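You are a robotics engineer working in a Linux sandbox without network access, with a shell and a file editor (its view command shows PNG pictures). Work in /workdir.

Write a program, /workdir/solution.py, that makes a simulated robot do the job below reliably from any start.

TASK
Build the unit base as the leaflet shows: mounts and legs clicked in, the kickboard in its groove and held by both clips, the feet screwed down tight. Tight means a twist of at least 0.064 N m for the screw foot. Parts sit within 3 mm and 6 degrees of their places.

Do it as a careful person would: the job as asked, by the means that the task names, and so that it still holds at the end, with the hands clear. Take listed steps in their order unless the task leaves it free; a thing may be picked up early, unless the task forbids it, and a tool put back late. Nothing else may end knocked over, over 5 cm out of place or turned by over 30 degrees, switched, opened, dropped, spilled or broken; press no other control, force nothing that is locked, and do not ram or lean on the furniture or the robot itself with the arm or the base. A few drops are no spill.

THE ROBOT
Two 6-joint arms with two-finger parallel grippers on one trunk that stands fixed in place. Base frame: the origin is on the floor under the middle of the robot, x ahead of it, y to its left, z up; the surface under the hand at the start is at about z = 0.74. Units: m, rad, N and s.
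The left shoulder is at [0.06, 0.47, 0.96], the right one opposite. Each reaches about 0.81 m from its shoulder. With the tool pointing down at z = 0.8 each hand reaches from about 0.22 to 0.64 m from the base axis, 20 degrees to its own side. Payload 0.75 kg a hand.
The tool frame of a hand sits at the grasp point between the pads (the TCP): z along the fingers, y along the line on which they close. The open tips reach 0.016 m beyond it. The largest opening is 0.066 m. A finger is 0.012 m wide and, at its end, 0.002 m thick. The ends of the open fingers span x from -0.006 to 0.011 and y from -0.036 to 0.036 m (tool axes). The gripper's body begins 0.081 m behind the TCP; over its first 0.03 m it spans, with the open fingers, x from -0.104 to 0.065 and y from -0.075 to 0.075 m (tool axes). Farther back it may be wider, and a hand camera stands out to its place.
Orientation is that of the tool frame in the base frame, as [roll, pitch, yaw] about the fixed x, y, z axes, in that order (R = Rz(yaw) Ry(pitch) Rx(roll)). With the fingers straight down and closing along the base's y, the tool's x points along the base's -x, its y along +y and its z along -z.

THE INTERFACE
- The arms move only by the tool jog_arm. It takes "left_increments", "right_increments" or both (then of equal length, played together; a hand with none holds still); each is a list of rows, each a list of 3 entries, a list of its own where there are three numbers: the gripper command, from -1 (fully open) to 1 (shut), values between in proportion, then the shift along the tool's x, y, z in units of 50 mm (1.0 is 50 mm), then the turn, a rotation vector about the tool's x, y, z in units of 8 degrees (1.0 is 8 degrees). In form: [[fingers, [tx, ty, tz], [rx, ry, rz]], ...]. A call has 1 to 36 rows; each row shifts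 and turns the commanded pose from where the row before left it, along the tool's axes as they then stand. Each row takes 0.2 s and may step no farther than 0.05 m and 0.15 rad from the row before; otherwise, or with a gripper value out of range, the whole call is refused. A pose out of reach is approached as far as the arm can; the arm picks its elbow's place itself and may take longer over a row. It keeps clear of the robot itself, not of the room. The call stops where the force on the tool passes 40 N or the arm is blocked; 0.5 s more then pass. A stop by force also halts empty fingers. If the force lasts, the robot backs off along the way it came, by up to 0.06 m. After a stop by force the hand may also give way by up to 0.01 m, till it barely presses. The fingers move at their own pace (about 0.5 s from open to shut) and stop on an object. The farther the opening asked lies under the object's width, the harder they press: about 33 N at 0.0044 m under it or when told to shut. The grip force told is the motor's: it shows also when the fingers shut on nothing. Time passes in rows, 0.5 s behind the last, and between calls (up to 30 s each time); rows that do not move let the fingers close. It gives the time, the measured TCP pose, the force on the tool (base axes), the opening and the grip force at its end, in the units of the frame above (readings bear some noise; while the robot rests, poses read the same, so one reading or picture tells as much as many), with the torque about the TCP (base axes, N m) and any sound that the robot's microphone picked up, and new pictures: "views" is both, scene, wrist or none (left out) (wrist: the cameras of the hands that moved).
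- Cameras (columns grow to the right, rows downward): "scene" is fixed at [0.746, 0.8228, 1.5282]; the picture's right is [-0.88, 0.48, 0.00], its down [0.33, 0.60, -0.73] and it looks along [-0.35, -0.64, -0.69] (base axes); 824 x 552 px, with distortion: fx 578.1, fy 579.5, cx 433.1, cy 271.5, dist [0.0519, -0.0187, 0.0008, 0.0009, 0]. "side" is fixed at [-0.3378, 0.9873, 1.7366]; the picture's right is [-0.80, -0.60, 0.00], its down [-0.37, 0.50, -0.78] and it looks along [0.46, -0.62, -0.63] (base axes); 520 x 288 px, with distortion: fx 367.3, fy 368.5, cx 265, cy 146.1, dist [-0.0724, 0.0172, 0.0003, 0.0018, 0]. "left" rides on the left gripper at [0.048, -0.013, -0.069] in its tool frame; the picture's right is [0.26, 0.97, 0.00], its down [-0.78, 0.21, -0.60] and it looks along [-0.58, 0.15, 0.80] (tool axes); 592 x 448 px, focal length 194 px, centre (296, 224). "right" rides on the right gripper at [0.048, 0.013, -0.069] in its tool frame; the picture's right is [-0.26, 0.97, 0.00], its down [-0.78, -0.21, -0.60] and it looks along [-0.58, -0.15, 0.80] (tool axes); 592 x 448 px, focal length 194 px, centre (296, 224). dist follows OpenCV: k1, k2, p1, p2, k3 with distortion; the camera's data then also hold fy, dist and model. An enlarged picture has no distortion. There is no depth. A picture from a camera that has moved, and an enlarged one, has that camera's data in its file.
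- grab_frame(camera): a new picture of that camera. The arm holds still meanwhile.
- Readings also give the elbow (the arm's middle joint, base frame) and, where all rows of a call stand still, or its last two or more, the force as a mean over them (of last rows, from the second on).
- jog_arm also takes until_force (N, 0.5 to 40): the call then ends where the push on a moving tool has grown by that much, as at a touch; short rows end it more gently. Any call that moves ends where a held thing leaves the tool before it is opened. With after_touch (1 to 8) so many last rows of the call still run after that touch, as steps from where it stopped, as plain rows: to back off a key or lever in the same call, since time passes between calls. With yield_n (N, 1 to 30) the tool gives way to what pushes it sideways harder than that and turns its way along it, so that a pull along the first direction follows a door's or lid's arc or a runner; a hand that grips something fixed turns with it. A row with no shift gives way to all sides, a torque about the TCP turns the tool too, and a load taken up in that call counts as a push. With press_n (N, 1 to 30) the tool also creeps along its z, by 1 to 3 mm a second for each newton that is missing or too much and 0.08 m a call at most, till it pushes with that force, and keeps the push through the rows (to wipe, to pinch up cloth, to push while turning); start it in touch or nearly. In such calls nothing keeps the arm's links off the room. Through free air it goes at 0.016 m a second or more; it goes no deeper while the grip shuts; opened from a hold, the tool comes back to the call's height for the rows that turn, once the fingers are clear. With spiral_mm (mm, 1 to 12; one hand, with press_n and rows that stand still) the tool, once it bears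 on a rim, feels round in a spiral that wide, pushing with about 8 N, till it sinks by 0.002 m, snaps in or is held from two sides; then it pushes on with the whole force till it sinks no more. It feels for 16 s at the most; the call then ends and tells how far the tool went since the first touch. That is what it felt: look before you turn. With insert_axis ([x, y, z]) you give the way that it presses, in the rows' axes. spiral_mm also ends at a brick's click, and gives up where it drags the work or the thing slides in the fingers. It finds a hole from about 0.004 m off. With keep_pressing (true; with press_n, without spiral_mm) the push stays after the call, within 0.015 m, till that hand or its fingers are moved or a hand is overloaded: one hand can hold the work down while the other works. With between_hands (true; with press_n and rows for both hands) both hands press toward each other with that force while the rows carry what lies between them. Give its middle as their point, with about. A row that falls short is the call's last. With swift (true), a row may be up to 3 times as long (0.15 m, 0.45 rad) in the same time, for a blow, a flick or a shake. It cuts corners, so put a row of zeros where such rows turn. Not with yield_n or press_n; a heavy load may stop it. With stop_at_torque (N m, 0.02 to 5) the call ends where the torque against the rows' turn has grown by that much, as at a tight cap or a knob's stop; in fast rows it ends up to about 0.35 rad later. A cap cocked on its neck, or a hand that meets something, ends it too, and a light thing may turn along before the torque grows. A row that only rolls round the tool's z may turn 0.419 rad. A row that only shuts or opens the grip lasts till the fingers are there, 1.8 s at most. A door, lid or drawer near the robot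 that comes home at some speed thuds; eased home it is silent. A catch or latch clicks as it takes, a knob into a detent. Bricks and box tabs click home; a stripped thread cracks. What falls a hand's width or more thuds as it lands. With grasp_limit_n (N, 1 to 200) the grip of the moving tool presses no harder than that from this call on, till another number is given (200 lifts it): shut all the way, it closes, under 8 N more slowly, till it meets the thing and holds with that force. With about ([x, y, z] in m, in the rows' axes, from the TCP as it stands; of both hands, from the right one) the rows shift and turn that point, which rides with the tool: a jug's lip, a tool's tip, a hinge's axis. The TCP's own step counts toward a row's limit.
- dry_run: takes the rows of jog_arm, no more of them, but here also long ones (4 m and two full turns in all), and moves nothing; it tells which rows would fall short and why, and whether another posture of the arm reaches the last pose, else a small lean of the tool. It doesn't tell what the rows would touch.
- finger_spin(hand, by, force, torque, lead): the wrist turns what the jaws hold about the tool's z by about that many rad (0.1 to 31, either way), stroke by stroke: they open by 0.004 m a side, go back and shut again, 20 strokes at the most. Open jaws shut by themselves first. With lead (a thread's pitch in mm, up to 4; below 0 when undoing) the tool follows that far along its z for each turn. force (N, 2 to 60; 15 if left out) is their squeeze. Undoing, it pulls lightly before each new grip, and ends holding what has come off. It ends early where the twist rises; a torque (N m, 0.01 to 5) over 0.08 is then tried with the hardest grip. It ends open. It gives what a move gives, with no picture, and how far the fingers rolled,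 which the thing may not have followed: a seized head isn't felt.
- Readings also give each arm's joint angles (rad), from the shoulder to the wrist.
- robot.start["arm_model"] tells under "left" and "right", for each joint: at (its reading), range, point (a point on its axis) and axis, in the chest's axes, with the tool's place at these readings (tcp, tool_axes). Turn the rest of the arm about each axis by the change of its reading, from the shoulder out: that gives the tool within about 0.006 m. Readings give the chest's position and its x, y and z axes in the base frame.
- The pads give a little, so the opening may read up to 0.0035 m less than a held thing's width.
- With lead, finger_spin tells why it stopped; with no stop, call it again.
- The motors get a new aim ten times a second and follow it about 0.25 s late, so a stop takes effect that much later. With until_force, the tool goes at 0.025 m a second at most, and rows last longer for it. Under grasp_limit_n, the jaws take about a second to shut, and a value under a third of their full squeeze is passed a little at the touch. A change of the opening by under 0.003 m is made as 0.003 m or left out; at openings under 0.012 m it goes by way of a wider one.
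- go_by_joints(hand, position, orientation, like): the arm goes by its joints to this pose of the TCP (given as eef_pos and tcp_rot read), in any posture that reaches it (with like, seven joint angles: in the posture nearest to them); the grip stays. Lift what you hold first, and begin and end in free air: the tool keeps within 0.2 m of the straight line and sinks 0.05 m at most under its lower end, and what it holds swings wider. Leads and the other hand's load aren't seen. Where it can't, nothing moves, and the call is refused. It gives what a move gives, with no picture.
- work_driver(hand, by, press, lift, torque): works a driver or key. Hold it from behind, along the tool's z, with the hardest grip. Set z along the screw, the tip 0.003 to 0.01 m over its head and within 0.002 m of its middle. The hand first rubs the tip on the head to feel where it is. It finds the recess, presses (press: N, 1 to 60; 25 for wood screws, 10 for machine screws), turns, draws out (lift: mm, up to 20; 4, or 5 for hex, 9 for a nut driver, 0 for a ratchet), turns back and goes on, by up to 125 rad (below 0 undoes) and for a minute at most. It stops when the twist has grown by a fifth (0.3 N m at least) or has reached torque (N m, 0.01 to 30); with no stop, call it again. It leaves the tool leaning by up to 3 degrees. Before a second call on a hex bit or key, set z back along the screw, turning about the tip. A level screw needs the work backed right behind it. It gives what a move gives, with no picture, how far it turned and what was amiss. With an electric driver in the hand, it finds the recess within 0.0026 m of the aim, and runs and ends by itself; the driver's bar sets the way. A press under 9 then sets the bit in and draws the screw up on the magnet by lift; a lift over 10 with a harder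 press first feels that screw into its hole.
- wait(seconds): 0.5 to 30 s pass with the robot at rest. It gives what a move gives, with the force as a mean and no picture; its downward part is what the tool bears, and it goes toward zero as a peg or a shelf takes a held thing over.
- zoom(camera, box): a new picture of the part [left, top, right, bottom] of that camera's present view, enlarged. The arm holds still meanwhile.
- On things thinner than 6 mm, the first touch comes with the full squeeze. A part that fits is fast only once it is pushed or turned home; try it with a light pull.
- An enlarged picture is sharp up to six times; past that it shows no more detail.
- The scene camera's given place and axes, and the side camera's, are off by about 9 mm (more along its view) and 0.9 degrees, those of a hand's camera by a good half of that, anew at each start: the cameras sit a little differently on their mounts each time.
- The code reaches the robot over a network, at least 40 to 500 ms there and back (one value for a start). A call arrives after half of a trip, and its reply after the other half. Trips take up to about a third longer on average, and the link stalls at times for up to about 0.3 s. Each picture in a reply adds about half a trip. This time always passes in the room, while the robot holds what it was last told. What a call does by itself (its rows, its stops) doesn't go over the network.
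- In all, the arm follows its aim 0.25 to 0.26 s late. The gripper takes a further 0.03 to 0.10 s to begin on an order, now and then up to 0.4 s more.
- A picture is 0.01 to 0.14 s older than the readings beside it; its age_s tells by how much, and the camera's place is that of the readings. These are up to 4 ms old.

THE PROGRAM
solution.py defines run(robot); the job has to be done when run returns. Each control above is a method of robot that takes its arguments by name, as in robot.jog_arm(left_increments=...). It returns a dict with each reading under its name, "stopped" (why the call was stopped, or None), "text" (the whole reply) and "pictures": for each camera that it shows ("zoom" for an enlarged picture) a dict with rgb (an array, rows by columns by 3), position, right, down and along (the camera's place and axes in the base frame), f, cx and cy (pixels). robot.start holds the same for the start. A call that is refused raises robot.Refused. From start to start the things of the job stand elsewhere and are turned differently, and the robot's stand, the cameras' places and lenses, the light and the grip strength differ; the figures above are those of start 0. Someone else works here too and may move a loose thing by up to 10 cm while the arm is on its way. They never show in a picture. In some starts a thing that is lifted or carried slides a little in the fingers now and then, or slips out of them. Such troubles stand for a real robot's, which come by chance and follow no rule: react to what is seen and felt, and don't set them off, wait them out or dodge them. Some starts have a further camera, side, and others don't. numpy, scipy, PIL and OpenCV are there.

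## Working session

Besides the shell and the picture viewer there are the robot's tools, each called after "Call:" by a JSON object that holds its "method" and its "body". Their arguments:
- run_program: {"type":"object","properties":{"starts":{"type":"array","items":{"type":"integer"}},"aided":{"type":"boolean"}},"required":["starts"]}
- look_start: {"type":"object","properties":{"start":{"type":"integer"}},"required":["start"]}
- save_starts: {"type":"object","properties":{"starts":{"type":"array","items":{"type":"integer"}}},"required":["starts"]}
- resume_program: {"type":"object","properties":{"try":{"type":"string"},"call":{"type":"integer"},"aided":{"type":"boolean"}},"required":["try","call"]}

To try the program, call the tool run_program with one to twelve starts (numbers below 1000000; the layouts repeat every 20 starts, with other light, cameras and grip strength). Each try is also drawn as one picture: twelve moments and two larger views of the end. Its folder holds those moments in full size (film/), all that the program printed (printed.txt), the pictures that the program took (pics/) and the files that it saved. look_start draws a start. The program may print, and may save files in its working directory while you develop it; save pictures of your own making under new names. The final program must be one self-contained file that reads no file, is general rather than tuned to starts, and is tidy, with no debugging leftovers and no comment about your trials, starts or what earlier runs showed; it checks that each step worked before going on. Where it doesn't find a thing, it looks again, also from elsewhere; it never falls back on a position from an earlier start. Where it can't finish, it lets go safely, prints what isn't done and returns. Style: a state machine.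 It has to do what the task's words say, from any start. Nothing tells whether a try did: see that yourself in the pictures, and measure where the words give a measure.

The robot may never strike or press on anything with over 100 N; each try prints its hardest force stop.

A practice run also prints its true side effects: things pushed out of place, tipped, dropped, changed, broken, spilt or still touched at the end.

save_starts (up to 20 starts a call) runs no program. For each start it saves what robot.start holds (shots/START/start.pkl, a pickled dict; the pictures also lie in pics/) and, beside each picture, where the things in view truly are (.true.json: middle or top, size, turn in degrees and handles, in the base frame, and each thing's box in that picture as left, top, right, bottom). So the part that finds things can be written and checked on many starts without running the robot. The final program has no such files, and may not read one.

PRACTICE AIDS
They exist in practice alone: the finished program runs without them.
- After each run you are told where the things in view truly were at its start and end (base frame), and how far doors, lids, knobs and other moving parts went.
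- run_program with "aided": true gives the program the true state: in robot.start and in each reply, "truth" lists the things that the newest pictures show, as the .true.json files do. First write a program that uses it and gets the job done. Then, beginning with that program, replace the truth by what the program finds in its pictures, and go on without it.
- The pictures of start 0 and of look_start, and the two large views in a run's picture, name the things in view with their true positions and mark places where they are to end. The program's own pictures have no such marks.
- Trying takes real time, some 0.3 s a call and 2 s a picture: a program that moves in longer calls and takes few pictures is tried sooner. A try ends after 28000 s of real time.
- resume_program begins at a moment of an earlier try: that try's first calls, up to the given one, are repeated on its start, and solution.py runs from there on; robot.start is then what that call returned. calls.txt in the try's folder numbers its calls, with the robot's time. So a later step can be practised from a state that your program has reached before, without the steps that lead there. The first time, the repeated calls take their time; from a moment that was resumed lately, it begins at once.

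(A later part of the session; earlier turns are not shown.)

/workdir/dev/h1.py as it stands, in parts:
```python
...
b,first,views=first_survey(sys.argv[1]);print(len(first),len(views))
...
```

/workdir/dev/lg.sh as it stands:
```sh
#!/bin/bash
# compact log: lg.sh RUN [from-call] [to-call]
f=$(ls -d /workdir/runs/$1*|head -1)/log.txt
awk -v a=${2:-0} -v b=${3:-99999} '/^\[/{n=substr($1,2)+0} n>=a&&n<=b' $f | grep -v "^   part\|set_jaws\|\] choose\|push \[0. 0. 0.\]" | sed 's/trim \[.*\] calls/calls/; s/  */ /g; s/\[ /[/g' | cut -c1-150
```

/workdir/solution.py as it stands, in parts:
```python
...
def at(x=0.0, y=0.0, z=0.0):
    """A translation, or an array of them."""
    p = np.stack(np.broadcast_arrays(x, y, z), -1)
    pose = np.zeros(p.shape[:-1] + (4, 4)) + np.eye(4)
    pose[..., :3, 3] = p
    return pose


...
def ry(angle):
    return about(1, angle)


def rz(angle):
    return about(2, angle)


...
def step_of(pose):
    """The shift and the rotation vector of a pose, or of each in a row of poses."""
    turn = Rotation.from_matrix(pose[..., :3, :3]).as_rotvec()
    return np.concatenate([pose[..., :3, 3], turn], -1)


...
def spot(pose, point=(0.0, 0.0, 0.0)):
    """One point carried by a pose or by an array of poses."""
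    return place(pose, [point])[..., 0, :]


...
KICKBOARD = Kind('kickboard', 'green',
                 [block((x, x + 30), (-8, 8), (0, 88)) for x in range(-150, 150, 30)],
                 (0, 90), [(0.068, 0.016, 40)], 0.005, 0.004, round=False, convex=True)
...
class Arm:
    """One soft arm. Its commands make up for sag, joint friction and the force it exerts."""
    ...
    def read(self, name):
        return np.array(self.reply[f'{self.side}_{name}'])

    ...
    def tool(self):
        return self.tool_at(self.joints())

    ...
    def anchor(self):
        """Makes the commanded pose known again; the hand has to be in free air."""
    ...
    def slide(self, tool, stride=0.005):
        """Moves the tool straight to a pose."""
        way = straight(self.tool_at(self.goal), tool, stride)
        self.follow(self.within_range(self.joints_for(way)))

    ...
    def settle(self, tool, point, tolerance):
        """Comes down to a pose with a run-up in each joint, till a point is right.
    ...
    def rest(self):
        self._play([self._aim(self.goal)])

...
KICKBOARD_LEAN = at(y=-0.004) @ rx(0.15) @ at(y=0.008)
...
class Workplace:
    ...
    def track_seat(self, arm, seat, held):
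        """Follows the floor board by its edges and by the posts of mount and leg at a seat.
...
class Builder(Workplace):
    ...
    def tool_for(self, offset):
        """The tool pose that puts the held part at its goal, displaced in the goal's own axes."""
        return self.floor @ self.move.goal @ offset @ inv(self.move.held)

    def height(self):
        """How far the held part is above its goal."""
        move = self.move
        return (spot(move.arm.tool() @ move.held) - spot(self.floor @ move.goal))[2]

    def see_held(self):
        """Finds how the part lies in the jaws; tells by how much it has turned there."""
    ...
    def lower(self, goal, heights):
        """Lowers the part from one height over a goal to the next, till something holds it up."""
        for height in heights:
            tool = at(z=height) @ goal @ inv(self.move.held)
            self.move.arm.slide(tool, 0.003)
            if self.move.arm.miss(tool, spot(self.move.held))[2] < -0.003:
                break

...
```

```bash
cd /workdir && cat src/h_robot.py; cat dev/solution_wrapper.py; cat dev/wrap.py; cat dev/exp.py; cat build.py; cat dev/sum.sh
```

```text
# ------------------------------------------------------------------------ moving and looking

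TABLE_POINTS = lattice(np.arange(0.2, 0.82, 0.03), np.arange(-0.75, 0.76, 0.03), [TABLE + 0.02])
ON_THE_TABLE = (0.001, 0.001, 0.0007, 0.003, 0.003, 0.005)
ON_THE_FLOOR = (0.003, 0.003, 0.0004, 0.005, 0.005, 0.005)


class Workplace:
    """The arms, what is known of the things on the table, and the ways to move and look."""

    def __init__(self, robot):
        self.robot = robot
        self.arms = [Arm(robot, 'left'), Arm(robot, 'right')]
        for arm in self.arms:
            arm.sight = View(robot.start['pictures'][arm.side], arm)
        self.active = None
        self.random = np.random.default_rng(0)
        self.floor = self.table = None
        self.seats, self.parts = make_seats(), []
        self.nipping = False  # whether there is no other way left to get at a part
        self.setbacks = 0     # troubles since a seat was last filled
        self.ground = np.maximum(bare_ground(), np.where(GRID[..., 0] < 0.58, 0.86, 0.94))
        self.ground = self.ground.astype(np.float32)

    # What is known

    def seat_pose(self, seat):
        pose = self.floor @ seat.local
        if seat.kind is FOOT and seat.done:
            pose = pose @ at(z=FOOT_TIGHT - seat.local[2, 3])
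        return pose

    def open_seats(self):
        """The seats that are not done in the first step of the leaflet that has any."""
        seats = [seat for seat in self.seats if not seat.done]
        return [seat for seat in seats if seat.kind is seats[0].kind]

    def empty_seats(self, kind):
        return [seat for seat in self.open_seats() if seat.kind is kind and not seat.filled]

    def filled_seats(self, kind):
        return [seat for seat in self.seats if seat.kind is kind and seat.filled]

    def is_on_floor(self, pose):
        return (abs(spot(inv(self.floor) @ pose)[:2]) < FLOOR_HALF).all()

    def things(self, without=()):
        """Kind and pose of each seated or loose part."""
        return ([(seat.kind, self.seat_pose(seat)) for seat in self.seats
                 if seat.filled and seat not in without]
                + [(part.kind, part.pose) for part in self.parts if part not in without])

    def space(self, without=(), parts=True):
        solids = [] if self.floor is None else [place(self.floor, FLOOR_BLOCK)]
        for kind, pose in self.things(without) if parts else ():
            solids += solids_of(kind, pose)
        return Space(self.ground, solids)

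    # Moving

    def travel(self, arm, goal):
        """Brings an arm to a posture, over everything, once the other arm has made room."""
        if self.active not in (arm, None):
            self.park(self.active)
        self.active = arm
        arm.force = np.zeros(3)
        up, across, down = self.space().route(arm, arm.within_range(goal))
        if len(up) > 2:
            arm.follow(up[1:])
        arm.trim = np.zeros(6)
        arm.anchor()
        arm.follow(np.vstack([across[::2], across[-1]]))
        if len(down) > 2:
            arm.follow(down[1:])

    def park(self, arm):
        self.active = arm
        self.travel(arm, arm.joints_for(arm.facing(np.array([0.36, 0.53 * arm.sign, 1.04]))))
        self.active = None

    # Looking

    def view(self, arm):
        return View(self.robot.grab_frame(camera=arm.side)['pictures'][arm.side], arm)

    def close_up(self, arm, points):
        """An enlarged picture of some points."""
        size = arm.sight.size
        pixels = arm.sight.project(place(inv(arm.tool() @ arm.eye), points))
        low, high = np.clip([pixels.min(0) - 18, pixels.max(0) + 18], 0, size)
        half = size / 2 * np.clip(((high - low) / size).max(), 0.2, 1)
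        middle = np.clip((low + high) / 2, half, size - half)
        box = np.r_[middle - half, middle + half].tolist()
        return View(self.robot.zoom(camera=arm.side, box=box)['pictures']['zoom'], arm)

    def outlooks(self, arm, tools, targets):
        """The safe postures among some tool poses, their cameras' places and what they show."""
        postures, space, sight = arm.joints_for(np.array(tools)), self.space(), arm.sight
        postures = postures[arm.strain(postures) < 0.5]
        postures = postures[space.headroom(arm, postures[:, None], 25) > 0.03]
        if not len(postures):
            raise Trouble('no place to look from')
        cameras = arm.tool_at(postures) @ arm.eye
        shown = sight.shows(place(sight.camera @ inv(cameras), targets), sight.hidden)
        return postures, spot(cameras), shown

    def beside(self, arm, tool, point):
        """A tool pose near a given one, from which a point is seen from above, past the load."""
        tools = at(*place(TURNS[::2], [0.055 * X])[:, 0].T) @ tool
        postures, sight = arm.joints_for(tools), arm.sight
        pixels = sight.project(place(inv(tools @ arm.eye), [point]))
        hand = sight.project(place(inv(arm.eye), np.vstack([*arm.load, finger_points(0.035)])))
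        room = np.min([norm(pixels - hand, axis=2).min(1), *(pixels[:, 0].T - 10),
                       *(sight.size * [1, 0.55] - pixels[:, 0]).T], 0)
        steepness = unit(spot(tools @ arm.eye) - point)[:, 2]
        merit = np.minimum(room, 45) + 60 * steepness - 10 * arm.strain(postures)
        merit[self.space().headroom(arm, postures[:, None], 7) < 0.005] = -np.inf
        return tools[merit.argmax()] if np.isfinite(merit.max()) else tool

    def visit(self, arm, postures):
        """Goes to each of some postures, with open jaws, and comes to rest there."""
        for q in postures:
            self.travel(arm, q)
            arm.opening = FULL_OPENING
            arm.rest()
            yield q

    def views(self, arm, targets, count, least=0.0):
        """Yields wide views of the targets, from postures unlike each other."""
        draws = self.random.uniform([0.22, -0.08, 0.92, -0.4, -0.4, -1.7],
                                    [0.66, 0.62, 1.06, 0.6, 0.4, 1.7], (900, 6))
        draws[:, 1] *= arm.sign
        postures, eyes, shown = self.outlooks(
            arm, [arm.facing(draw[:3], *draw[3:]) for draw in draws], targets)
        distance = norm(targets - eyes[:, None], axis=2)
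        worth = shown * np.minimum(0.36 / distance, 1) ** 3 * (shown.mean(1)[:, None] >= least)
        traits = np.c_[eyes / 0.25, postures[:, 3:] / 2.5]
        need, novelty, chosen = np.ones(len(targets)), np.ones(len(postures)), []
        for _ in range(count):
            best = (np.sqrt(worth @ need) * novelty).argmax()
            chosen.append(postures[best])
            need = need * (1 - 0.5 * worth[best])
            novelty = np.minimum(novelty, norm(traits - traits[best], axis=1))
        for _ in self.visit(arm, sorted(chosen, key=lambda q: q[0] * arm.sign)):
            yield self.view(arm)

    def close_views(self, arm, kind, pose, thing, count=2):
        """Enlarged, slanting and clear views of a part or a filled seat, from several sides."""
        middle, corners = spot(pose, kind.middle), place(pose, kind.corners)
        draws = self.random.uniform([-0.14, -0.04, 0.06, -0.6, -0.6, -2.6],
                                    [0.08, 0.04, 0.2, 0.9, 0.6, 2.6], (1500, 6))
        targets = corners[::len(corners) // 24]
        postures, eyes, shown = self.outlooks(
            arm, [arm.facing(middle, *draw[3:]) @ at(*-draw[:3]) for draw in draws], targets)
        rays = eyes[:, None] - targets
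        along = targets[:, None] + unit(rays)[:, :, None] * np.linspace(0.02, 0.15, 14)[:, None]
        clear = self.space(without=[thing]).gap(along, 2) > 0
        ways, distance = unit(eyes - middle), norm(eyes - middle, axis=1)
        cost = ((ways[:, 2] - 0.7) / 0.35) ** 2 + 3 * distance
        cost += 0.1 * norm(postures - arm.goal, axis=1) + 2 * (ways[:, :2] @ pose[:2, 2]) ** 2
        worth = (0.01 + (shown & clear).mean(1)) ** 2 * np.exp(-cost)
        chosen = []
        for _ in range(count):
            chosen.append(postures[worth.argmax()])
            worth = worth * np.minimum(norm(ways - ways[worth.argmax()], axis=1), 0.8)
        return [self.close_up(arm, corners) for _ in self.visit(arm, chosen)]

    def fit_floor(self, views, reaches, spread, shaded=False):
        """Fits the floor board near where it was, leaving out what other things hide.

        shaded: the strip beyond the kickboard, which may lie in deep shadow, is left out too.
        """
        solids = [ROBOT_STAND] + [solid for thing in self.things() for solid in solids_of(*thing)]
        solids += [place(self.floor, FLOOR_STRIP)] * shaded
        masks = [view.hidden | grown(view.cover(solids + view.load), 5) for view in views]
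        return fit_edges(FLOOR_EDGES, views, levelled(self.floor), spread, reaches, masks)

    def track_floor(self, views):
        """Follows the floor board, which may have slid; gives the fit, or None if there is none."""
        for reaches, looseness in (((5, 3, 2), 1), ((20, 12, 7, 4, 2), [10, 10, 1, 1, 1, 10])):
            fit = self.fit_floor(views, reaches, np.multiply(ON_THE_TABLE, looseness))
            if fit.share > 0.8 or fit.expected < 20:
                self.floor = fit.pose
                return fit
        if self.filled_seats(KICKBOARD):
            fit = self.fit_floor(views, (5, 3, 2), ON_THE_TABLE, shaded=True)
            if fit.share > 0.9 and fit.matched > 60:
                self.floor = fit.pose
                return fit
        return None

    def track_seat(self, arm, seat, held):
        """Follows the floor board by its edges and by the posts of mount and leg at a seat.

        Tells whether it is where it was; the posts decide, where enough of them is in view.
        """
        edges = self.track_floor([self.view(arm)])
        seats = [other for other in self.seats[:self.seats.index(seat)]
                 if seat.kind is KICKBOARD or norm((other.local - seat.local)[:2, 3]) < 0.001]
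        if not seats:
            return bool(edges)
        main = seat if seat.kind is KICKBOARD else seats[:2][-1]
        pieces = [place(inv(main.local) @ other.local, piece)
                  for other in seats for piece in other.kind.pieces]
        posts = replace(seats[:2][-1].kind, pieces=pieces)
        pose, top = self.seat_pose(main), posts.holds[0][0] * Z
        view = self.close_up(arm, place(pose, posts.corners))
        others = self.things(without=seats) + [held]
        fit = fit_part(posts, pose, [view], others, ON_THE_FLOOR, FLOOR_TOP)
        if fit.share > 0.6 and fit.matched > 20:
            self.floor = at(*spot(fit.pose, top) - spot(pose, top)) @ self.floor
            return True
        return bool(edges) and fit.expected < 30
import sys; sys.path.insert(0,'/workdir')
from dev.wrap import run
"""Development wrapper: logs, debug pictures, state pickles for resuming."""
import sys,os,json,pickle,time,io,traceback
os.environ['OMP_NUM_THREADS']='1'
sys.path.insert(0,'/workdir')
import importlib.util
import prog
from prog import *
np.set_printoptions(precision=2,suppress=True,linewidth=200)
LOG=None
def log(*a):
    print(*a,file=LOG,flush=True)
class Proxy:
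    def __init__(s,r,n=0): s.r=r;s.n=n;s.start=r.start;s.Refused=r.Refused;s.t=r.start.get('time_s',0)
    def __getattr__(s,k):
        if k.startswith('__'): raise AttributeError(k)
        f=getattr(s.r,k)
        def g(**kw):
            try: out=f(**kw)
            except s.Refused as e:
                s.n+=1;log('   REFUSED',k,str(e)[:200]);raise
            s.n+=1;s.t=out.get('time_s',s.t)
            ex=[l for l in out['text'].splitlines() if l.startswith('heard')]
            if ex or out.get('stopped'): log('   *',s.n,ex,out.get('stopped'))
            return out
        return g
class P(pickle.Pickler):
    def persistent_id(s,o): return 'robot' if isinstance(o,Proxy) else o.name if isinstance(o,Kind) else None
def dump(b,state,px):
    fv=b.first_views;b.first_views=fv[:1]
    for v in fv[:1]+[a.sight for a in b.arms if a.sight]: v.classes=None
    f=io.BytesIO();P(f).dump((b,state.__name__));b.first_views=fv
    import zlib
    open(f'st_{px.n:04d}.pz','wb').write(zlib.compress(f.getvalue(),1))
def load(path,px):
    import zlib
    class U(pickle.Unpickler):
        def persistent_load(s,o): return px if o=='robot' else [k for k in KINDS if k.name==o][0]
    b,name=U(io.BytesIO(zlib.decompress(open(path,'rb').read()))).load()
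    for t in b.seats+b.parts+([b.move.part] if b.move else []): t.kind=[k for k in KINDS if k.name==t.kind.name][0]
    for a in b.arms:
        if not hasattr(a,'pose'): a.pose=a._read_pose()
    if b.move and not hasattr(b.move,'landings'): b.move.landings=[]
    if b.move and not hasattr(b.move,'drift'): b.move.drift=0.0
    if b.move and b.move.origin is None: b.move.origin=b.move.part.pose@inv(b.move.held)
    for k,v in dict(setbacks=0,nipping=False,hindered=False,drag=None,steps=0).items(): b.__dict__.setdefault(k,v)
    if b.move: b.move.__dict__.setdefault('opening',b.move.width+JAW_ROOM)
    if not hasattr(b,'pending'): b.pending=[b.seat] if b.seat else []
    for t in b.seats: t.__dict__.setdefault('tries',0)
    return b,name
def picture(views,model,pose,masks,guess,name):
    ims=[]
    for v,m in zip(views,masks or [v.hidden for v in views]):
        im=np.ascontiguousarray(255*(v.rgb[:,:,::-1]/255)**.7).astype(np.uint8);cv2.drawContours(im,cv2.findContours(m,1,1)[0],-1,(255,100,0),1)
        for T,c in((guess,(0,0,255)),(pose,(0,255,0))):
            for u in model.outline(v,T,m)[1]:cv2.circle(im,tuple(np.round(u).astype(int)),1,c,-1)
        ims.append(cv2.resize(im,(592,448),interpolation=cv2.INTER_AREA))
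    cv2.imwrite(name,np.hstack(ims),[1,80])
def instrument(px,cur):
    fe=prog.fit_edges;k=[0]
    def fit_edges(model,views,guess,spread,reaches,masks=None,axes=np.eye(4)):
        f=fe(model,views,guess,spread,reaches,masks,axes)
        if cur[0] not in('survey','calibrate','make_ready') and not(cur[0]=='find_floor' and reaches[0]>30):
            k[0]+=1;n=getattr(getattr(model,'kind',None),'name','floor');name=f'f{px.n:04d}_{k[0]%100:02d}_{cur[0]}_{n}.jpg'
            pv=at(*model.pivot);d=step_of(inv(guess@pv)@f.pose@pv)
            log('   fit',name[:-4],f.matched,'%.2f'%f.share,'d',(d[:3]*1e3).round(1),np.degrees(d[3:]).round(1))
            picture(views,model,f.pose,masks,guess,name)
            vs=[dict(rgb=cv2.imencode('.png',v.rgb.astype(np.uint8))[1],q=v.q,width=v.width,f=v.f,centre=v.centre,size=v.size,load=v.load,arm={k:getattr(v.arm,k) for k in('side','offsets','stand','eye','wood','white','shoulder')}) for v in views]
            pickle.dump((n,vs,guess,spread,reaches,masks and [np.packbits(m>0) for m in masks],axes,(getattr(model,'above',0),n!='floor' and model.kind.pieces)),open(name[:-4]+'.pk','wb'))
        return f
    prog.fit_edges=fit_edges
    def wrap(name,text):
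        f=getattr(Arm,name)
        def g(s,*a,**kw):
            n=px.n;r=f(s,*a,**kw);log('   '+name,text(s,r,*a,**kw),'calls',px.n-n);return r
        setattr(Arm,name,g)
    wrap('reach',lambda s,r,tool,a,b:f'{s.miss(tool)*1e3}')
    wrap('settle',lambda s,r,tool,point,tol:f'{s.miss(tool,point)*1e3} trim {s.trim*1e3}')
    wrap('push',lambda s,r,f:f'{np.array(f)} p {spot(s.tool(),PAD)*1e3} F {s.read("ft_force")}')
    wrap('set_jaws',lambda s,r,o,limit=200:f'{o:.4f} -> {s.read("width")} {s.read("finger_force")}')
    sk=Builder.stroke
    def stroke(arm,left,twists):
        n=len(twists);r=sk(arm,left,twists);log('   stroke',round(left*1e3,1),r,round(np.median(twists),2),np.round(twists[max(n,len(twists)-8):],2));return r
    Builder.stroke=staticmethod(stroke)
    h=Builder.height;lastn=[0]
    def height(s):
        r=h(s);m=s.move
        if lastn[0]==px.n: return r
        lastn[0]=px.n;log('   height %.1f'%(r*1e3),'xy',(spot(inv(m.seat.local if m.seat else m.goal)@inv(s.floor)@m.arm.tool()@m.held)[:2]*1e3).round(1),'F',m.arm.read('ft_force'));return r
    Builder.height=height
def run(robot):
    global LOG
    LOG=open('log.txt','w');cur=['']
    cfg=json.load(open('/workdir/dev/cfg.json'))
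    if robot.start.get('time_s',0)>0:
        px=Proxy(robot,cfg['call']);b,name=load(f"/workdir/runs/{cfg['try']}/st_{cfg['call']:04d}.pz",px);state=getattr(b,cfg.get('state') or name);b.troubles=0
    else:
        px=Proxy(robot);b=Builder(px);state=b.make_ready
    instrument(px,cur);prog.print=lambda *a:log('!!' if not str(a[0]).startswith(' ') else '',*a,*([traceback.format_exc()] if sys.exc_info()[0] not in (None,Trouble) else []))
    if cfg.get('exp'):
        import dev.exp;cur[0]='exp';return getattr(dev.exp,cfg['exp'])(b,px,log)
    t0=time.time();c0=time.process_time();last=-1;n=0;mem={}
    while state:
        cur[0]=state.__name__;m=b.move;info=''
        if m and cur[0] in('examine','pick','carry'):
            lean=lambda T:np.degrees(np.arccos(np.clip(-T[2,2],-1,1)))
            info='%s %s at %s tilt %d lean %d/%d w %.3f -> %s'%(m.arm.side,m.part.kind.name,(spot(m.part.pose)*1e3).round(0),np.degrees(tilt_of(m.part.pose)),lean(m.part.pose@inv(m.held)),lean(m.goal@inv(m.held)),m.width,('seat' if m.seat else 'station tilt %d'%np.degrees(tilt_of(m.goal)))+str((spot(m.goal)*1e3).round(0)))
        log(f'[{px.n} t{px.t:.0f} r{time.time()-t0:.0f} c{time.process_time()-c0:.0f}]',cur[0],info)
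        if px.n!=last and b.table is not None and cur[0] in('choose','pick','carry','insert','slot_in','recover'): dump(b,state,px);last=px.n
        if cfg.get('until') and eval(cfg['until'],dict(b=b,px=px,name=cur[0],n=n,done=sum(s.done for s in b.seats))): break
        code=cfg.get('inject',{}).get(os.getcwd().split('start')[-1])
        if code:
            env=dict(globals(),b=b,name=cur[0],mem=mem,state=state,m=m);exec(code,env)
            if env['state'] is not state: log('INJECTED');state=env['state'];continue
        try: state=b.step(state)
        except Exception:
            log(traceback.format_exc());print(traceback.format_exc()[-600:]);break
        if cur[0]=='survey':
            for p in b.parts: log('   part',p.kind.name,(spot(p.pose,p.kind.middle)*1e3).round(0),int(np.degrees(tilt_of(p.pose))))
            log('   missing',[k.name for k in b.missing()])
        if cur[0] in('find_floor','calibrate') and b.floor is not None: log('   floor',(spot(b.floor)*1e3).round(1),np.degrees(yaw_of(b.floor)).round(1))
        n+=1
    s=f'done {sum(s.done for s in b.seats)}/15 troubles {b.troubles} calls {px.n} t {px.t:.0f} real {time.time()-t0:.0f} cpu {time.process_time()-c0:.0f}'
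    log(s);print(s)
from prog import *
import prog
def watch(b,px,log):
    tk=Arm._take
    def take(s,reply):
        tk(s,reply)
        T=px.r.grab_frame(camera='scene')['truth'];T=T if isinstance(T,list) else list(T.values())[0]
        g=lambda n:[(t['centre'],t['yaw'],t.get('tilt')) for t in T if t['name']==n]
        m=b.move
        rel=step_of(inv(b.floor@m.goal)@s.tool()@m.held)*1e3 if m else None
        log('   n',px.n,'floor',g('unit floor'),'kb',g('kickboard'),'F',s.read('ft_force'),'rel',None if rel is None else rel.round(1))
    Arm._take=take
def slot(b,px,log):
    watch(b,px,log);state=b.slot_in
    while state.__name__!='choose': log(state.__name__);state=state()
import glob,sys
src=''.join(open(f).read() for f in sorted(glob.glob('/workdir/src/*.py')))
open('/workdir/prog.py','w').write(src)
if 'final' in sys.argv: open('/workdir/solution.py','w').write(src)
#!/bin/bash
# summary of a batch: troubles, landings per run
for d in /workdir/runs/$1*; do echo "== $(basename $d) $(tail -1 $d/log.txt | cut -c1-90)"; awk '/^\[/{n=substr($1,2)+0} /^!!|Traceback|Error|REFUSED|missing \[./{print "  ",n,$0}' $d/log.txt | sed 's/  */ /g' | cut -c1-140; done
```

```bash
cd /workdir && cat runs/043_start147/log.txt | cut -c1-220 | head -60; echo; bash dev/lg.sh 037_start147 800 880 | cut -c1-200 | head -80; grep -n "KICKBOARD_LEAN" src/*.py
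```

```text
slot_in
   n 807 floor [([0.367, 0.018, 0.749], -93.0, 0)] kb [([0.253, 0.024, 0.823], -93.0, 7)] F [ 0.2  0.4 -0.2] rel [  1.4   1.7  20.9 143.2   0.4   2. ]
   n 808 floor [([0.367, 0.018, 0.749], -93.0, 0)] kb [([0.253, 0.024, 0.818], -93.0, 8)] F [ 0.8 -0.9 -0.8] rel [  0.3   3.6  15.4 149.7  -2.5   0.3]
   settle [ 0.35  0.31 -0.24] trim [ 1.62 -6.84  5.54  6.19 -1.39  0.6 ] calls 2
   n 809 floor [([0.367, 0.018, 0.749], -93.0, 0)] kb [([0.253, 0.025, 0.811], -93.0, 8)] F [ 0.3  0.1 -0.3] rel [ -0.5   3.4   8.1 149.4  -1.3   2.6]
   n 810 floor [([0.367, 0.018, 0.749], -93.0, 0)] kb [([0.253, 0.025, 0.809], -93.0, 8)] F [ 0.4 -1.5 -1.1] rel [ -0.4   3.9   5.7 149.7  -1.7   5.1]
   n 811 floor [([0.367, 0.018, 0.749], -93.0, 0)] kb [([0.254, 0.025, 0.807], -93.0, 8)] F [-0.4 -0.8 -0.4] rel [ -0.    4.    3.8 149.8  -1.9   5.2]
   n 812 floor [([0.367, 0.018, 0.749], -93.0, 0)] kb [([0.254, 0.025, 0.804], -93.0, 8)] F [ 1.4 -1.   0.1] rel [ -0.4   3.9   1.8 149.9  -1.4   5.6]
   n 813 floor [([0.367, 0.018, 0.749], -93.0, 0)] kb [([0.254, 0.025, 0.803], -93.0, 8)] F [-1.7  2.  -0.2] rel [ -0.5   4.1  -0.3 149.9  -0.4   5.7]
   n 814 floor [([0.367, 0.018, 0.749], -93.0, 0)] kb [([0.254, 0.025, 0.802], -93.0, 8)] F [ 0.9 -0.2  0.6] rel [ -0.3   3.9  -1.  150.2  -1.7   6. ]
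   n 815 floor [([0.367, 0.018, 0.749], -93.0, 0)] kb [([0.254, 0.024, 0.8], -93.0, 8)] F [-0.2  0.2  0.8] rel [  0.    4.3  -3.3 150.5  -1.8   4.4]
   height -3.3 xy [0.  4.3] F [-0.2  0.2  0.8]
   n 816 floor [([0.367, 0.018, 0.749], -93.0, 0)] kb [([0.254, 0.025, 0.798], -93.0, 8)] F [-0.2 -0.3  0.3] rel [ -0.3   4.4   2.7 150.6  -0.6   4.6]
   n 817 floor [([0.367, 0.018, 0.749], -93.0, 0)] kb [([0.253, 0.025, 0.798], -93.0, 8)] F [ 3.9 -5.4  2.3] rel [ -0.9   3.8   2.3 156.3   0.5   1.4]
   n 818 floor [([0.367, 0.018, 0.749], -93.0, 0)] kb [([0.259, 0.024, 0.797], -93.0, 0)] F [-1.2  4.7 -0.1] rel [ 0.4  3.1  0.9 10.1 -0.3  0.4]
   n 819 floor [([0.367, 0.018, 0.749], -93.0, 0)] kb [([0.259, 0.024, 0.797], -93.0, 0)] F [-3.3  6.3  2. ] rel [ 0.5  3.2  0.9  8.1 -1.5  0.5]
   height 0.9 xy [0.5 3.2] F [-3.3  6.3  2. ]
true_up
   n 820 floor [([0.367, 0.018, 0.749], -93.0, 0)] kb [([0.259, 0.024, 0.797], -93.0, 0)] F [-3.2  6.5 -2. ] rel [0.2 3.1 1.3 4.7 1.2 0.1]
release
   n 821 floor [([0.367, 0.018, 0.749], -93.0, 0)] kb [([0.259, 0.025, 0.798], -93.0, 0)] F [-1.7  6.5 -3.7] rel None
   push [0. 0. 0.] p [255.71  22.2  820.83] F [-1.7  6.5 -3.7] calls 1
   n 822 floor [([0.367, 0.018, 0.749], -93.0, 0)] kb [([0.259, 0.025, 0.797], -93.0, 0)] F [-0.3  2.  -0.3] rel None
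   n 823 floor [([0.367, 0.018, 0.749], -93.0, 0)] kb [([0.259, 0.025, 0.797], -93.0, 0)] F [-0.6  1.6 -1.1] rel None
   set_jaws 0.0336 -> 0.0336 0.1 calls 2
   n 824 floor [([0.367, 0.018, 0.749], -93.0, 0)] kb [([0.259, 0.025, 0.797], -93.0, 0)] F [ 0.9 -0.6 -3.7] rel None

[800 t1579 r1281 c120] carry left kickboard at [420. 217. 744.] tilt 0 lean 0/0 w 0.016 -> seat[0. -112. -5.]
 fit f0805_88_carry_kickboard 90 1.00 d [0. 2.7 -5.3] [0.7 -1.3 -0.7]
 fit f0806_89_carry_floor 44 1.00 d [0. 0. -0.4] [-0. -0. 0.]
[806 t1590 r1292 c121] slot_in 
 settle [0.78 0.3 -0.57] calls 2
 height -2.0 xy [-0. 4.2] F [-1.1 -0.1 1.2]
 height -0.7 xy [0.5 1.2] F [-4.2 8.7 -0.1]
[819 t1613 r1315 c121] true_up 
[821 t1616 r1317 c121] release 
[825 t1622 r1322 c121] check 
 fit f0832_90_check_floor 152 0.52 d [0. -1.9 -0.2] [0. 0. -0.]
 fit f0832_91_check_floor 154 0.52 d [1. -2.4 -0. ] [-0. 0. -0.]
 fit f0832_92_check_kickboard 185 0.98 d [0.6 -2.3 -0.4] [0.1 0.1 0.1]
 fit f0841_93_check_floor 69 0.36 d [0.1 -1.3 -0.3] [-0. 0. -0.2]
 fit f0841_94_check_floor 69 0.35 d [-6.3 -2. -0.2] [-0. 0. -0.2]
 fit f0841_95_check_kickboard 340 0.92 d [0.3 -2.4 -0.1] [0.2 -0. -0.1]
 fit f0855_96_check_floor 216 0.58 d [-0.2 -2. -0.2] [-0. -0. -0.]
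 fit f0855_97_check_floor 206 0.57 d [-7. -2.4 -0.1] [0. -0. -0.]
 fit f0855_98_check_kickboard 561 0.99 d [-0.2 -2.7 -0.2] [0.2 -0. -0. ]
!! check: the floor board is not where it was
[855 t1682 r1363 c124] recover 
[860 t1695 r1373 c124] find_floor 
 fit f0863_99_find_floor_floor 46 0.37 d [-68.4 -17. 70.1] [-21.7 0.1 0. ]
 fit f0863_00_find_floor_floor 164 1.00 d [-0.1 -0. -0.1] [0. 0. -0.]
 floor [362. -45.5 758. ] -94.0
[863 t1702 r1378 c124] check 
 fit f0869_01_check_floor 149 0.97 d [0.3 -0. -0.2] [0. -0. 0.]
 fit f0869_02_check_kickboard 145 0.70 d [0.5 -0.1 -0.6] [-0.7 0.2 0.1]
 fit f0869_03_check_kickboard 115 0.61 d [1.3 1.6 -4.8] [-2.1 0.5 1. ]
 fit f0869_04_check_kickboard 96 0.53 d [1.1 0.1 -8.8] [1.7 0.5 1.1]
 fit f0869_05_check_kickboard 105 0.50 d [0.6 1.6 -6.9] [0.3 0.9 0.8]
 fit f0878_06_check_floor 261 0.93 d [0. 0.1 -0.2] [0. 0. -0.]
 fit f0878_07_check_kickboard 245 0.73 d [0.4 -0. -1.5] [-0.3 0.1 0. ]
 fit f0878_08_check_kickboard 216 0.62 d [-1.1 3.1 -6.8] [-2.2 0.1 -0. ]
 fit f0878_09_check_kickboard 266 0.61 d [-2.2 -1. -1.4] [2.2 -0.3 -0. ]
 fit f0878_10_check_kickboard 243 0.75 d [-1.7 0.9 -11. ] [-0.8 -0. 0. ]
 fit f0891_11_check_floor 204 0.95 d [-0.1 -0. -0.3] [0. 0. 0.1]
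 fit f0891_12_check_kickboard 286 0.68 d [-0.6 -0.9 -0.2] [-1.5 -0.2 -0.2]
 fit f0891_13_check_kickboard 238 0.47 d [3.9 3.7 -7.9] [0.1 -0.1 -0.1]
 fit f0891_14_check_kickboard 192 0.36 d [-1.8 -0.9 -1.5] [-1.3 -2.2 0.3]
 fit f0891_15_check_kickboard 162 0.43 d [3.1 1.1 -8. ] [-3.6 0.4 0.4]
!! check: the kickboard is not in its seat
src/g_plan.py:13:KICKBOARD_LEAN = at(y=-0.004) @ rx(0.15) @ at(y=0.008)
src/g_plan.py:89:        lean = pose @ KICKBOARD_LEAN @ inv(pose) if self.kind is KICKBOARD else np.eye(4)
src/k_builder.py:387:        for leaning in at(y=[0, 0.0012, 0.002]) @ KICKBOARD_LEAN:
src/k_builder.py:391:            for offset in (at(z=0.001) @ KICKBOARD_LEAN, at(y=-0.007, z=-0.002) @ KICKBOARD_LEAN,
```

```bash
cd /workdir && cat src/g_plan.py
```

```text
# ------------------------------------------------------------------------------------ planning

TURNS = rz(np.arange(36) * np.pi / 18)
LEANS = np.array([0] + [sign * lean for lean in (10, 20, 30, 40, 50, 60, 75, 90, 110, 130)
                        for sign in (1, -1)])
LEG_NIPS = [(0.01, 0.032, 140), (0.03, 0.036, 140), (0.042, 0.036, 140), (0.063, 0.032, 140),
            (0.075, 0.032, 140)]
HOVER = 0.02
LIFT = at(z=0.045)
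STROKE = np.linspace(-2.7, 2.7, 39)
KICKBOARD_LEAN = at(y=-0.004) @ rx(0.15) @ at(y=0.008)


@dataclass(eq=False)
class Move:
    """One pick and put. It ends in a seat, or else at a free place for a new grasp."""
    arm: Arm
    part: Part
    held: np.ndarray  # the part's pose in the tool frame
    width: float      # of the part between the jaws
    opening: float    # of the jaws as they come around it
    goal: np.ndarray  # the part's pose at the end, in the floor board's frame
    seat: Seat
    origin: np.ndarray = None  # the tool's pose where it took the part
    failures: int = 0
    landings: list = field(default_factory=list)  # where it has come down on the seat's rim
    drift: np.ndarray = 0.0  # how far it tends to stray from its aim on the way down

    @property
    def troubled(self):
        """Whether looking again has not helped, so that the move has to go on by feel."""
        return self.failures > 1


class Grips:
    """The ways to take a kind of part: tool poses in the part's frame, up to its own symmetry.

    A leg that is taken from the side sits more safely deep in the jaws, where there is room.
    nipping: awkward and tight ways count too, such as a leg by one end with the very fingertips.
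    """

    def __init__(self, kind, nipping=False):
        skews = (0, -15, 15, -30, 30)
        turns = ([0] if kind.round else [0, 180] if kind is KICKBOARD
                 else [side + skew for side in (90, 270) for skew in skews + (-45, 45) * nipping])
        rows = [(turn, lean, height, width, 0, 0) for height, width, steepest in kind.holds
                for lean in LEANS[abs(LEANS) <= steepest] for turn in turns]
        if kind is LEG:
            rows += [(*row[:4], 0.004, -0.15) for row in rows if abs(row[1]) >= 40]
        if nipping:
            holds = LEG_NIPS if kind is LEG else kind.holds
            rows += [(turn, lean, height, width, 0, 3) for height, width, steepest in holds
                     for lean in range(-steepest, steepest + 1, 5) for turn in turns]
        if nipping and kind is LEG:
            rows += lattice((0, 2.5, 5, 7.5), (-100, -90, -80, 80, 90, 100), (0.01, 0.075),
                            [0.032], [-0.006], [5]).tolist()
        turn, lean, height, self.widths, depth, penalty = np.array(rows, float).T
        self.kind, self.nipping = kind, nipping
        self.openings = self.widths + np.where(depth < 0, 0.005, JAW_ROOM)
        self.tools = (rz(np.radians(turn)) @ at(z=height) @ ry(np.radians(180 - lean))
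                      @ at(*-PAD) @ at(z=depth))
        self.penalty = (penalty + 0.15 * (height != height[0])
                        + 0.3 * np.sin(2 * np.radians(turn)) ** 2)

    def rate(self, arms, space, pose, hover):
        """For each arm and grip, the least cost of holding the part at a pose, and the tool there.

        hover: a displacement of the part that has to be in reach as well.
        """
        tools = pose @ TURNS[:None if self.kind.round else 1, None] @ self.tools
        costs = np.zeros((len(arms),) + tools.shape[:2])
        for arm, cost in zip(arms, costs):
            q = arm.joints_for(tools)
            cost += (0.6 * arm.strain(q) + 0.6 * arm.strain(arm.joints_for(hover @ tools))
                     + 0.5 * (1 + tools[..., 2, 2]) + 2 * tools[..., 2, 1] ** 2)
            cost[tools[..., 2, 2] > -0.4] = np.inf
            for opening in set(self.openings):
                check = np.isfinite(cost) & (self.openings == opening)
                cost[check] += space.crowding(arm, q[check], opening, self.nipping)
        return costs.min(1), tools[costs.argmin(1), np.arange(len(self.tools))]

    def rate_resting(self, arms, space, pose):
        return self.rate(arms, space, pose, LIFT)

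    def rate_seat(self, arms, space, pose):
        """As rate, for pressing the part into a seat, which is surer with an upright tool."""
        lean = pose @ KICKBOARD_LEAN @ inv(pose) if self.kind is KICKBOARD else np.eye(4)
        costs, tools = self.rate(arms, space, pose, at(z=self.kind.entry + HOVER) @ lean)
        return costs + 3.5 * (1 + tools[..., 2, 2]) + 0.2 * (tools[..., 2, 0] > 0.05), tools


def free_places(work, space):
    """A few roomy places on the table, well apart and as near to both arms as may be."""
    room = CELL * ndimage.distance_transform_edt(work.table & (space.heights < TABLE + 0.002))
    points = lattice(np.arange(0.24, 0.62, 0.01), np.arange(-0.45, 0.45, 0.01), [TABLE])
    points = points[look_up(room, points) > 0.05]
    worth = 3 * np.minimum(look_up(room, points), 0.08) - norm(points - (0.35, 0, TABLE), axis=1)
    chosen = []
    for point in points[np.argsort(-worth)]:
        if all(norm(point - other) > 0.09 for other in chosen):
            chosen.append(point)
    return [at(*point) for point in chosen[:6]]


def stations(work, kind, space, in_hand=False):
    """Free poses in which a part can be set down for a new grasp, upright or on its side.

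    The kickboard could not be taken up from its side, and is stood free only if it has to be.
    """
    if kind is KICKBOARD and not in_hand:
        return []
    table = free_places(work, space)
    small = lattice((-0.09, -0.045, 0, 0.045, 0.09), (-0.055, 0.01, 0.08))
    poses = [where @ kind.resting(0, yaw) for yaw in np.arange(1 if kind.round else 4) * np.pi / 2
             for where in [*work.floor @ at(*small.T), *table]]
    poses += [where @ kind.resting(tilt, yaw) for tilt in kind.tilts if 80 < tilt < 120
              and kind.round for where in [*work.floor @ at(y=[-0.035, 0.05]), *table]
              for yaw in np.arange(12) * np.pi / 6]
    corners = place(np.array(poses), kind.corners)
    corners[..., 2] = corners[..., 2].min(1, keepdims=True)
    return [pose for pose, gap in zip(poses, space.gap(corners, 25)) if gap > -0.004]


def rate_taking(work, grips, part):
    """For each arm and grip, the cost of picking a part up, and the tool's pose for it.

    After setbacks the costs are varied, so that the same thing is not tried over and over.
    """
    costs, tools = grips.rate_resting(work.arms, work.space(without=[part]), part.pose)
    costs += 0.4 * np.clip(work.setbacks - 1, 0, 3) * work.random.random(costs.shape)
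    return costs + grips.penalty, tools


def cheapest_move(work, grips, takes, puts):
    """The best move from some (part, costs, tools) to some (seat, costs, tools), or None."""
    totals = np.array([[take[1] + put[1] for put in puts] for take in takes])
    if not np.isfinite(totals).any():
        return None
    which, end, side, grip = np.unravel_index(totals.argmin(), totals.shape)
    (part, _, take_tools), (seat, _, put_tools) = takes[which], puts[end]
    held = inv(take_tools[side, grip]) @ part.pose
    return Move(work.arms[side], part, held, grips.widths[grip], grips.openings[grip],
                inv(work.floor) @ put_tools[side, grip] @ held, seat)


def plan_move(work, parts, seats):
    """The first move on the cheapest way of one of the parts into one of the seats, or None.

    A part goes first if it would be hard to get at once these seats are filled.
    """
    grips, arms = Grips(parts[0].kind, work.nipping), work.arms
    space = work.space(without=parts if len(parts) == 1 else ())
    takes = [(part, *rate_taking(work, grips, part)) for part in parts]
    puts = [(seat, *grips.rate_seat(arms, space, work.seat_pose(seat))) for seat in seats]
    onward = np.min([costs for _, costs, _ in puts], 0)
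    hardest = max((costs + onward).min() for _, costs, _ in takes)
    places = stations(work, grips.kind, space) if hardest > 1.2 else []
    if places:
        rests, tools = zip(*(grips.rate_resting(arms, space, pose) for pose in places))
        rests = np.array(rests) + 0.5 * grips.penalty
        for _ in range(3):
            costs = rests + 1.0 + (rests + onward).min((1, 2), keepdims=True)
            onward = np.minimum(onward, costs.min(0))
        puts += zip(itertools.repeat(None), costs, tools)
    later = Space(work.space(without=parts).heights,
                  [solid for seat in seats for solid in solids_of(seat.kind, work.seat_pose(seat))])
    takes = [(part, costs - min(grips.rate_resting(arms, later, part.pose)[0].min(), 8), tools)
             for part, costs, tools in takes]
    return cheapest_move(work, grips, takes, puts)


def plan_aside(work, part):
    """A move that puts a part out of the way, somewhere else on the table; or None."""
    grips, space = Grips(part.kind), work.space(without=[part])
    puts = [(None, *grips.rate_resting(work.arms, space, pose))
            for pose in stations(work, part.kind, space)
            if norm(spot(pose) - spot(part.pose)) > 0.15 and not work.is_on_floor(pose)]
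    puts = [(seat, costs + costs.min(), tools) for seat, costs, tools in puts]
    return cheapest_move(work, grips, [(part, *rate_taking(work, grips, part))], puts)


def plan_put(work, move, seats):
    """Gives the part in hand a new goal: a seat, else a free place, else where it came from."""
    grips, space, arms = Grips(move.part.kind), work.space(), [move.arm]
    grips.tools, grips.openings = inv(move.held)[None], np.array([move.opening])
    options = [(0, seat, grips.rate_seat(arms, space, work.seat_pose(seat))) for seat in seats]
    options += [(5, None, grips.rate_resting(arms, space, pose))
                for pose in stations(work, grips.kind, space, in_hand=True)]
    lowest = place(np.array([move.part.pose, move.origin @ move.held]), grips.kind.corners).min(1)
    back = at(z=lowest[0, 2] - lowest[1, 2]) @ move.origin
    options += [(20, None, (np.zeros((1, 1)), back[None, None]))]
    _, move.seat, (_, tools) = min(options, key=lambda option: option[0] + option[2][0].item())
    move.goal, move.landings = inv(work.floor) @ tools[0, 0] @ move.held, []


def plan_hold(work, seats, shift=np.zeros(3)):
    """The best way to take hold of the part in one of some seats, and to keep it over a shift."""
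    options = []
    for seat in seats:
        grips, pose = Grips(seat.kind), work.floor @ (seat.local if seat.done else seat.seen)
        costs, tools = grips.rate(work.arms, work.space(without=[seat]), pose, at(*shift) @ LIFT)
        costs += grips.penalty + 2 * (1 + tools[..., 2, 2])
        side, grip = np.unravel_index(costs.argmin(), costs.shape)
        lever = spot(pose) - spot(work.floor)
        swing = 8 * abs(np.cross(lever, unit(shift))[2]) - 3 * lever @ unit(shift)
        options.append((costs.min() + swing,
                        Move(work.arms[side], Part(seat.kind, pose), inv(tools[side, grip]) @ pose,
                             grips.widths[grip], grips.openings[grip], seat.local, seat)))
    cost, move = min(options, key=lambda option: option[0], default=(np.inf, None))
    return move if np.isfinite(cost) else None


def likeliest_mouth(play, landings):
    """Where a seat's mouth most likely is, now that some places were found to be rim."""
    places = play * lattice(*[np.linspace(-5, 5, 31)] * 2, [0])

    def opens_at(points):
        return np.exp(-(norm((points[..., None, :] - places)[..., :2], axis=-1) / play) ** 4)

    belief = np.exp(-norm(places, axis=1) / 0.0005)
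    for landing in landings:
        belief *= 1 - 0.85 * opens_at(landing)
    return places[(opens_at(places) @ belief).argmax()]


def drawn_back(tool, distance):
    """A tool pose raised as steeply as a part between the open jaws allows."""
    return at(*distance * unit(Z - tool[2, 1] * tool[:3, 1])) @ tool


def screwing_posture(arm, foot):
    """The posture at the start of a stroke: the tool's axis on that of an upright foot."""
    tool = arm.facing(spot(foot) + (FOOT.holds[0][0] + PAD[2]) * Z)
    return np.r_[arm.joints_for(tool)[:5], STROKE[0]]


def plan_screwing(work, seat):
    """The arm that can turn the foot in a seat, or None."""
    def strain(arm):
        return arm.strain(screwing_posture(arm, at(z=0.02) @ work.floor @ seat.local))
    arm = min(work.arms, key=strain)
    return arm if np.isfinite(strain(arm)) else None


def clear_shifts(work, stride):
    """The shifts over which the floor board stays on the table and touches nothing."""
    shifts = stride * lattice(np.arange(-0.18 // stride, 0.061 / stride),
                              np.arange(-0.14 // stride, 0.141 / stride), [0])
    loose = Space(work.ground, [solid for part in work.parts
                                for solid in solids_of(part.kind, part.pose)])
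    cells = CELL * (np.stack(np.indices((181, 181)), -1) - 90)
    stamp = np.float32((abs(cells @ work.floor[:2, :2]) < FLOOR_HALF + 0.008).all(-1))
    overlap = cv2.filter2D(np.float32(loose.heights > TABLE + 0.002), -1, stamp)
    swept = look_up(overlap, spot(work.floor) + shifts[:, None] * np.linspace(0, 1, 30)[:, None])
    holes = place(work.floor, np.pad(HOLES, ((0, 0), (0, 1)))) + shifts[:, None]
    borne = look_up(ndimage.binary_erosion(work.table, iterations=5), holes).all(1)
    nearest = 0.33 if work.open_seats()[0].kind is FOOT else 0.35
    return shifts[borne & (np.diff(swept, axis=1) < 0.5).all(1)
                  & (work.floor[0, 3] + shifts[:, 0] > nearest)]


def plan_shift(work):
    """A clear shift of the floor board that brings its open seats within easy reach, or None.

    The kickboard creeps along its groove when the board is dragged, so the board is put right
    for the feet before it goes in.
    """
    kind, shifts = work.open_seats()[0].kind, np.vstack([np.zeros(3), clear_shifts(work, 0.005)])
    easy, bearable = (0.6, 0.02) if kind.snaps else (0.548, 0.005 if kind is KICKBOARD else 0.022)
    beyond = 0.0
    for seat in work.seats:
        if seat.kind in (KICKBOARD, FOOT) and not seat.done:
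            points = spot(work.seat_pose(seat), -0.02 * Y * (seat.kind is KICKBOARD)) + shifts
            reach = np.min([norm((points - arm.shoulder)[:, :2], axis=1) for arm in work.arms], 0)
            beyond = np.hypot(beyond, np.maximum(reach - (easy if seat.kind is FOOT else 0.6), 0))
    best = (beyond + 0.03 * norm(shifts, axis=1)).argmin()
    gain = beyond[0] - beyond[best]
    return shifts[best] if beyond[0] > bearable and gain > (0.02 if kind.snaps else 0.004) else None


def plan_drag(work, shift):
    """A hold on a bare mount or leg and the first stretch of a shift of the board, or None."""
    if shift is None:
        return None
    tops = {tuple(seat.local[:2, 3]): seat for seat in work.seats if seat.filled}
    shift = shift / np.ceil(norm(shift) / 0.07)
    move = plan_hold(work, [seat for seat in tops.values() if seat.done and seat.kind.snaps], shift)
    return move and (move, shift)


def clearances(work, parts):
    """The changes after which one of some parts could be picked up, the most useful first.

    Each is a shift of the floor board and None, or None and a loose part that has to go.
    """
    grips, options = Grips(parts[0].kind, work.nipping), []
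    changes = [(shift, None) for shift in clear_shifts(work, 0.02) if shift.any()]
    changes += [(None, other) for other in work.parts if other not in parts
                and min(norm(spot(other.pose) - spot(part.pose)) for part in parts) < 0.25]
    for shift, other in changes:
        trial = copy.copy(work)
        trial.parts = [part for part in work.parts if part is not other]
        trial.floor = work.floor if other else at(*shift) @ work.floor
        cost = min(rate_taking(trial, grips, part)[0].min() for part in parts)
        options.append((cost + (0.8 if other else 5 * norm(shift)), shift, other))
    return [option[1:] for option in sorted(options, key=lambda option: option[0])
            if np.isfinite(option[0])]
```

```bash
cd /workdir && cat >> dev/exp.py <<'EOF'
def truth(px):
    T=px.r.grab_frame(camera='scene')['truth'];T=T if isinstance(T,list) else list(T.values())[0]
    g=lambda n:[np.r_[np.array(t['centre'])*1e3,t['yaw'],t.get('tilt') or 0] for t in T if t['name']==n][0]
    return g('unit floor'),g('kickboard')
def slots(b,px,log):
    rng=np.random.default_rng(1);m=b.move;arm=m.arm
    on=[False];tk=Arm._take;hist=[]
    def take(s,reply):
        tk(s,reply)
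        if on[0]:
            f,k=truth(px);rel=step_of(inv(base[0]@m.goal)@s.tool()@held0)*1e3
            hist.append(f'   n {px.n} floor {f} kb {k} F {s.read("ft_force")} rel {rel.round(1)}')
    Arm._take=take
    f0,_=truth(px);base=[b.floor.copy()];held0=m.held.copy()
    for k in range(45):
        dy,dz,dyaw,dp=rng.uniform(-.003,.003),rng.uniform(-.002,.002),rng.uniform(-.012,.012),rng.uniform(-.012,.012)
        b.floor=base[0]@at(0,-.112,0)@at(y=dy,z=dz)@rz(dyaw)@ry(dp)@at(0,.112,0);m.held=held0.copy();hist.clear()
        leaning=KICKBOARD_LEAN
        try:
            arm.settle(b.tool_for(at(z=0.014)@leaning),spot(m.held),0.001)
            b.lower(b.floor@m.goal@leaning,np.arange(0.006,-0.008,-0.002))
            on[0]=True;arm.rest()
            m.held=inv(arm.tool())@at(z=0.0043-b.height())@arm.tool()@m.held
            for offset in (at(z=0.001)@KICKBOARD_LEAN,at(y=-0.007,z=-0.002)@KICKBOARD_LEAN,at(y=-0.002,z=-0.002),at(z=-0.003)):
                arm.slide(b.tool_for(offset),0.0015)
            h=b.height()
            arm.slide(b.tool_for(at(z=0.025)))
            on[0]=False
        except Trouble as e:
            log('trouble',e);on[0]=False;h=np.nan;arm.slide(at(z=.03)@arm.tool());arm.anchor()
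        f,kb=truth(px);moved=norm((f-f0)[:2])
        log(f'TRIAL {k} dy {dy*1e3:.1f} dz {dz*1e3:.1f} yaw {np.degrees(dyaw):.2f} pitch {np.degrees(dp):.2f} h {h*1e3:.1f} moved {moved:.1f}')
        for l in hist: log(l)
        if moved>.5:
            c=spot(base[0]);base[0]=at(*(f-f0)[:2]/1e3)@at(*c)@rz(np.radians(f[3]-f0[3]))@at(*-c)@base[0];f0=f
        b.floor=base[0].copy();m.held=held0.copy()
        if moved>.5 or k%4==3:
            arm.slide(b.tool_for(at(z=0.035)));arm.rest();b.see_held();b.track_seat(arm,m.seat,(KICKBOARD,arm.tool()@m.held));held0=m.held.copy();base[0]=b.floor.copy()
EOF
python3 build.py && cp solution.py old/solution_042_check.py && cmp solution.py old/solution_042.py; cp dev/solution_wrapper.py solution.py; echo '{"try":"037_start147","call":806,"exp":"slots"}' > dev/cfg.json
```

```text
(no output)
```

Call:
{"method": "resume_program", "body": {"try": "037_start147", "call": 806, "aided": true}}

```text
start 147: the program ran to its end; ended at 2938 s after 1069 calls; force stops 0; side effects: lg board is still touched; picture: runs/044_start147/film.png
truly, at the start (base frame, m): unit floor middle [0.435, 0.013, 0.749], turned -91.0 degrees; kickboard middle [0.417, 0.217, 0.789], turned 175.0 degrees; kickboard clip middle [0.285, 0.494, 0.748], turned 102.0 degrees; kickboard clip middle [0.339, 0.403, 0.748], turned -36.0 degrees; leg mount middle [0.468, 0.422, 0.764], turned -94.0 degrees; unit leg middle [0.292, -0.263, 0.758], turned 84.0 degrees; screw foot middle [0.317, -0.387, 0.758], turned 64.0 degrees; leg mount middle [0.462, 0.336, 0.764], turned -94.0 degrees; unit leg middle [0.358, -0.233, 0.758], turned 79.0 degrees; screw foot middle [0.426, -0.508, 0.758], turned 158.0 degrees; leg mount middle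 [0.672, 0.268, 0.757], turned 54.0 degrees; unit leg middle [0.43, -0.2, 0.782], turned -75.0 degrees; screw foot middle [0.631, -0.358, 0.758], turned -122.0 degrees; leg mount middle [0.548, 0.33, 0.764], turned -94.0 degrees; unit leg middle [0.624, -0.166, 0.758], turned -132.0 degrees; screw foot middle [0.509, -0.186, 0.758], turned 103.0 degrees
truly, at the end (base frame, m): unit floor middle [0.358, -0.066, 0.749], turned -94.0 degrees; kickboard middle [0.248, -0.056, 0.812], turned -93.0 degrees; kickboard clip middle [0.285, 0.494, 0.748], turned 102.0 degrees; kickboard clip middle [0.339, 0.403, 0.748], turned -36.0 degrees; leg mount middle [0.284, -0.162, 0.765], turned -99.0 degrees; unit leg middle [0.297, 0.038, 0.805], turned 161.0 degrees; screw foot middle [0.317, -0.387, 0.758], turned 64.0 degrees; leg mount middle [0.454, 0.028, 0.765], turned -99.0 degrees; unit leg middle [0.454, 0.028, 0.805], turned -166.0 degrees; screw foot middle [0.426, -0.508, 0.758], turned 158.0 degrees; leg mount middle [0.442, -0.172, 0.765], turned 20.0 degrees; unit leg middle [0.284, -0.162, 0.805], turned -54.0 degrees; screw foot middle [0.631, -0.358, 0.758], turned -122.0 degrees; leg mount middle [0.297, 0.038, 0.765], turned -131.0 degrees; unit leg middle [0.442, -0.172, 0.805], turned 141.0 degrees; screw foot middle [0.509, -0.186, 0.758], turned 103.0 degrees
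```

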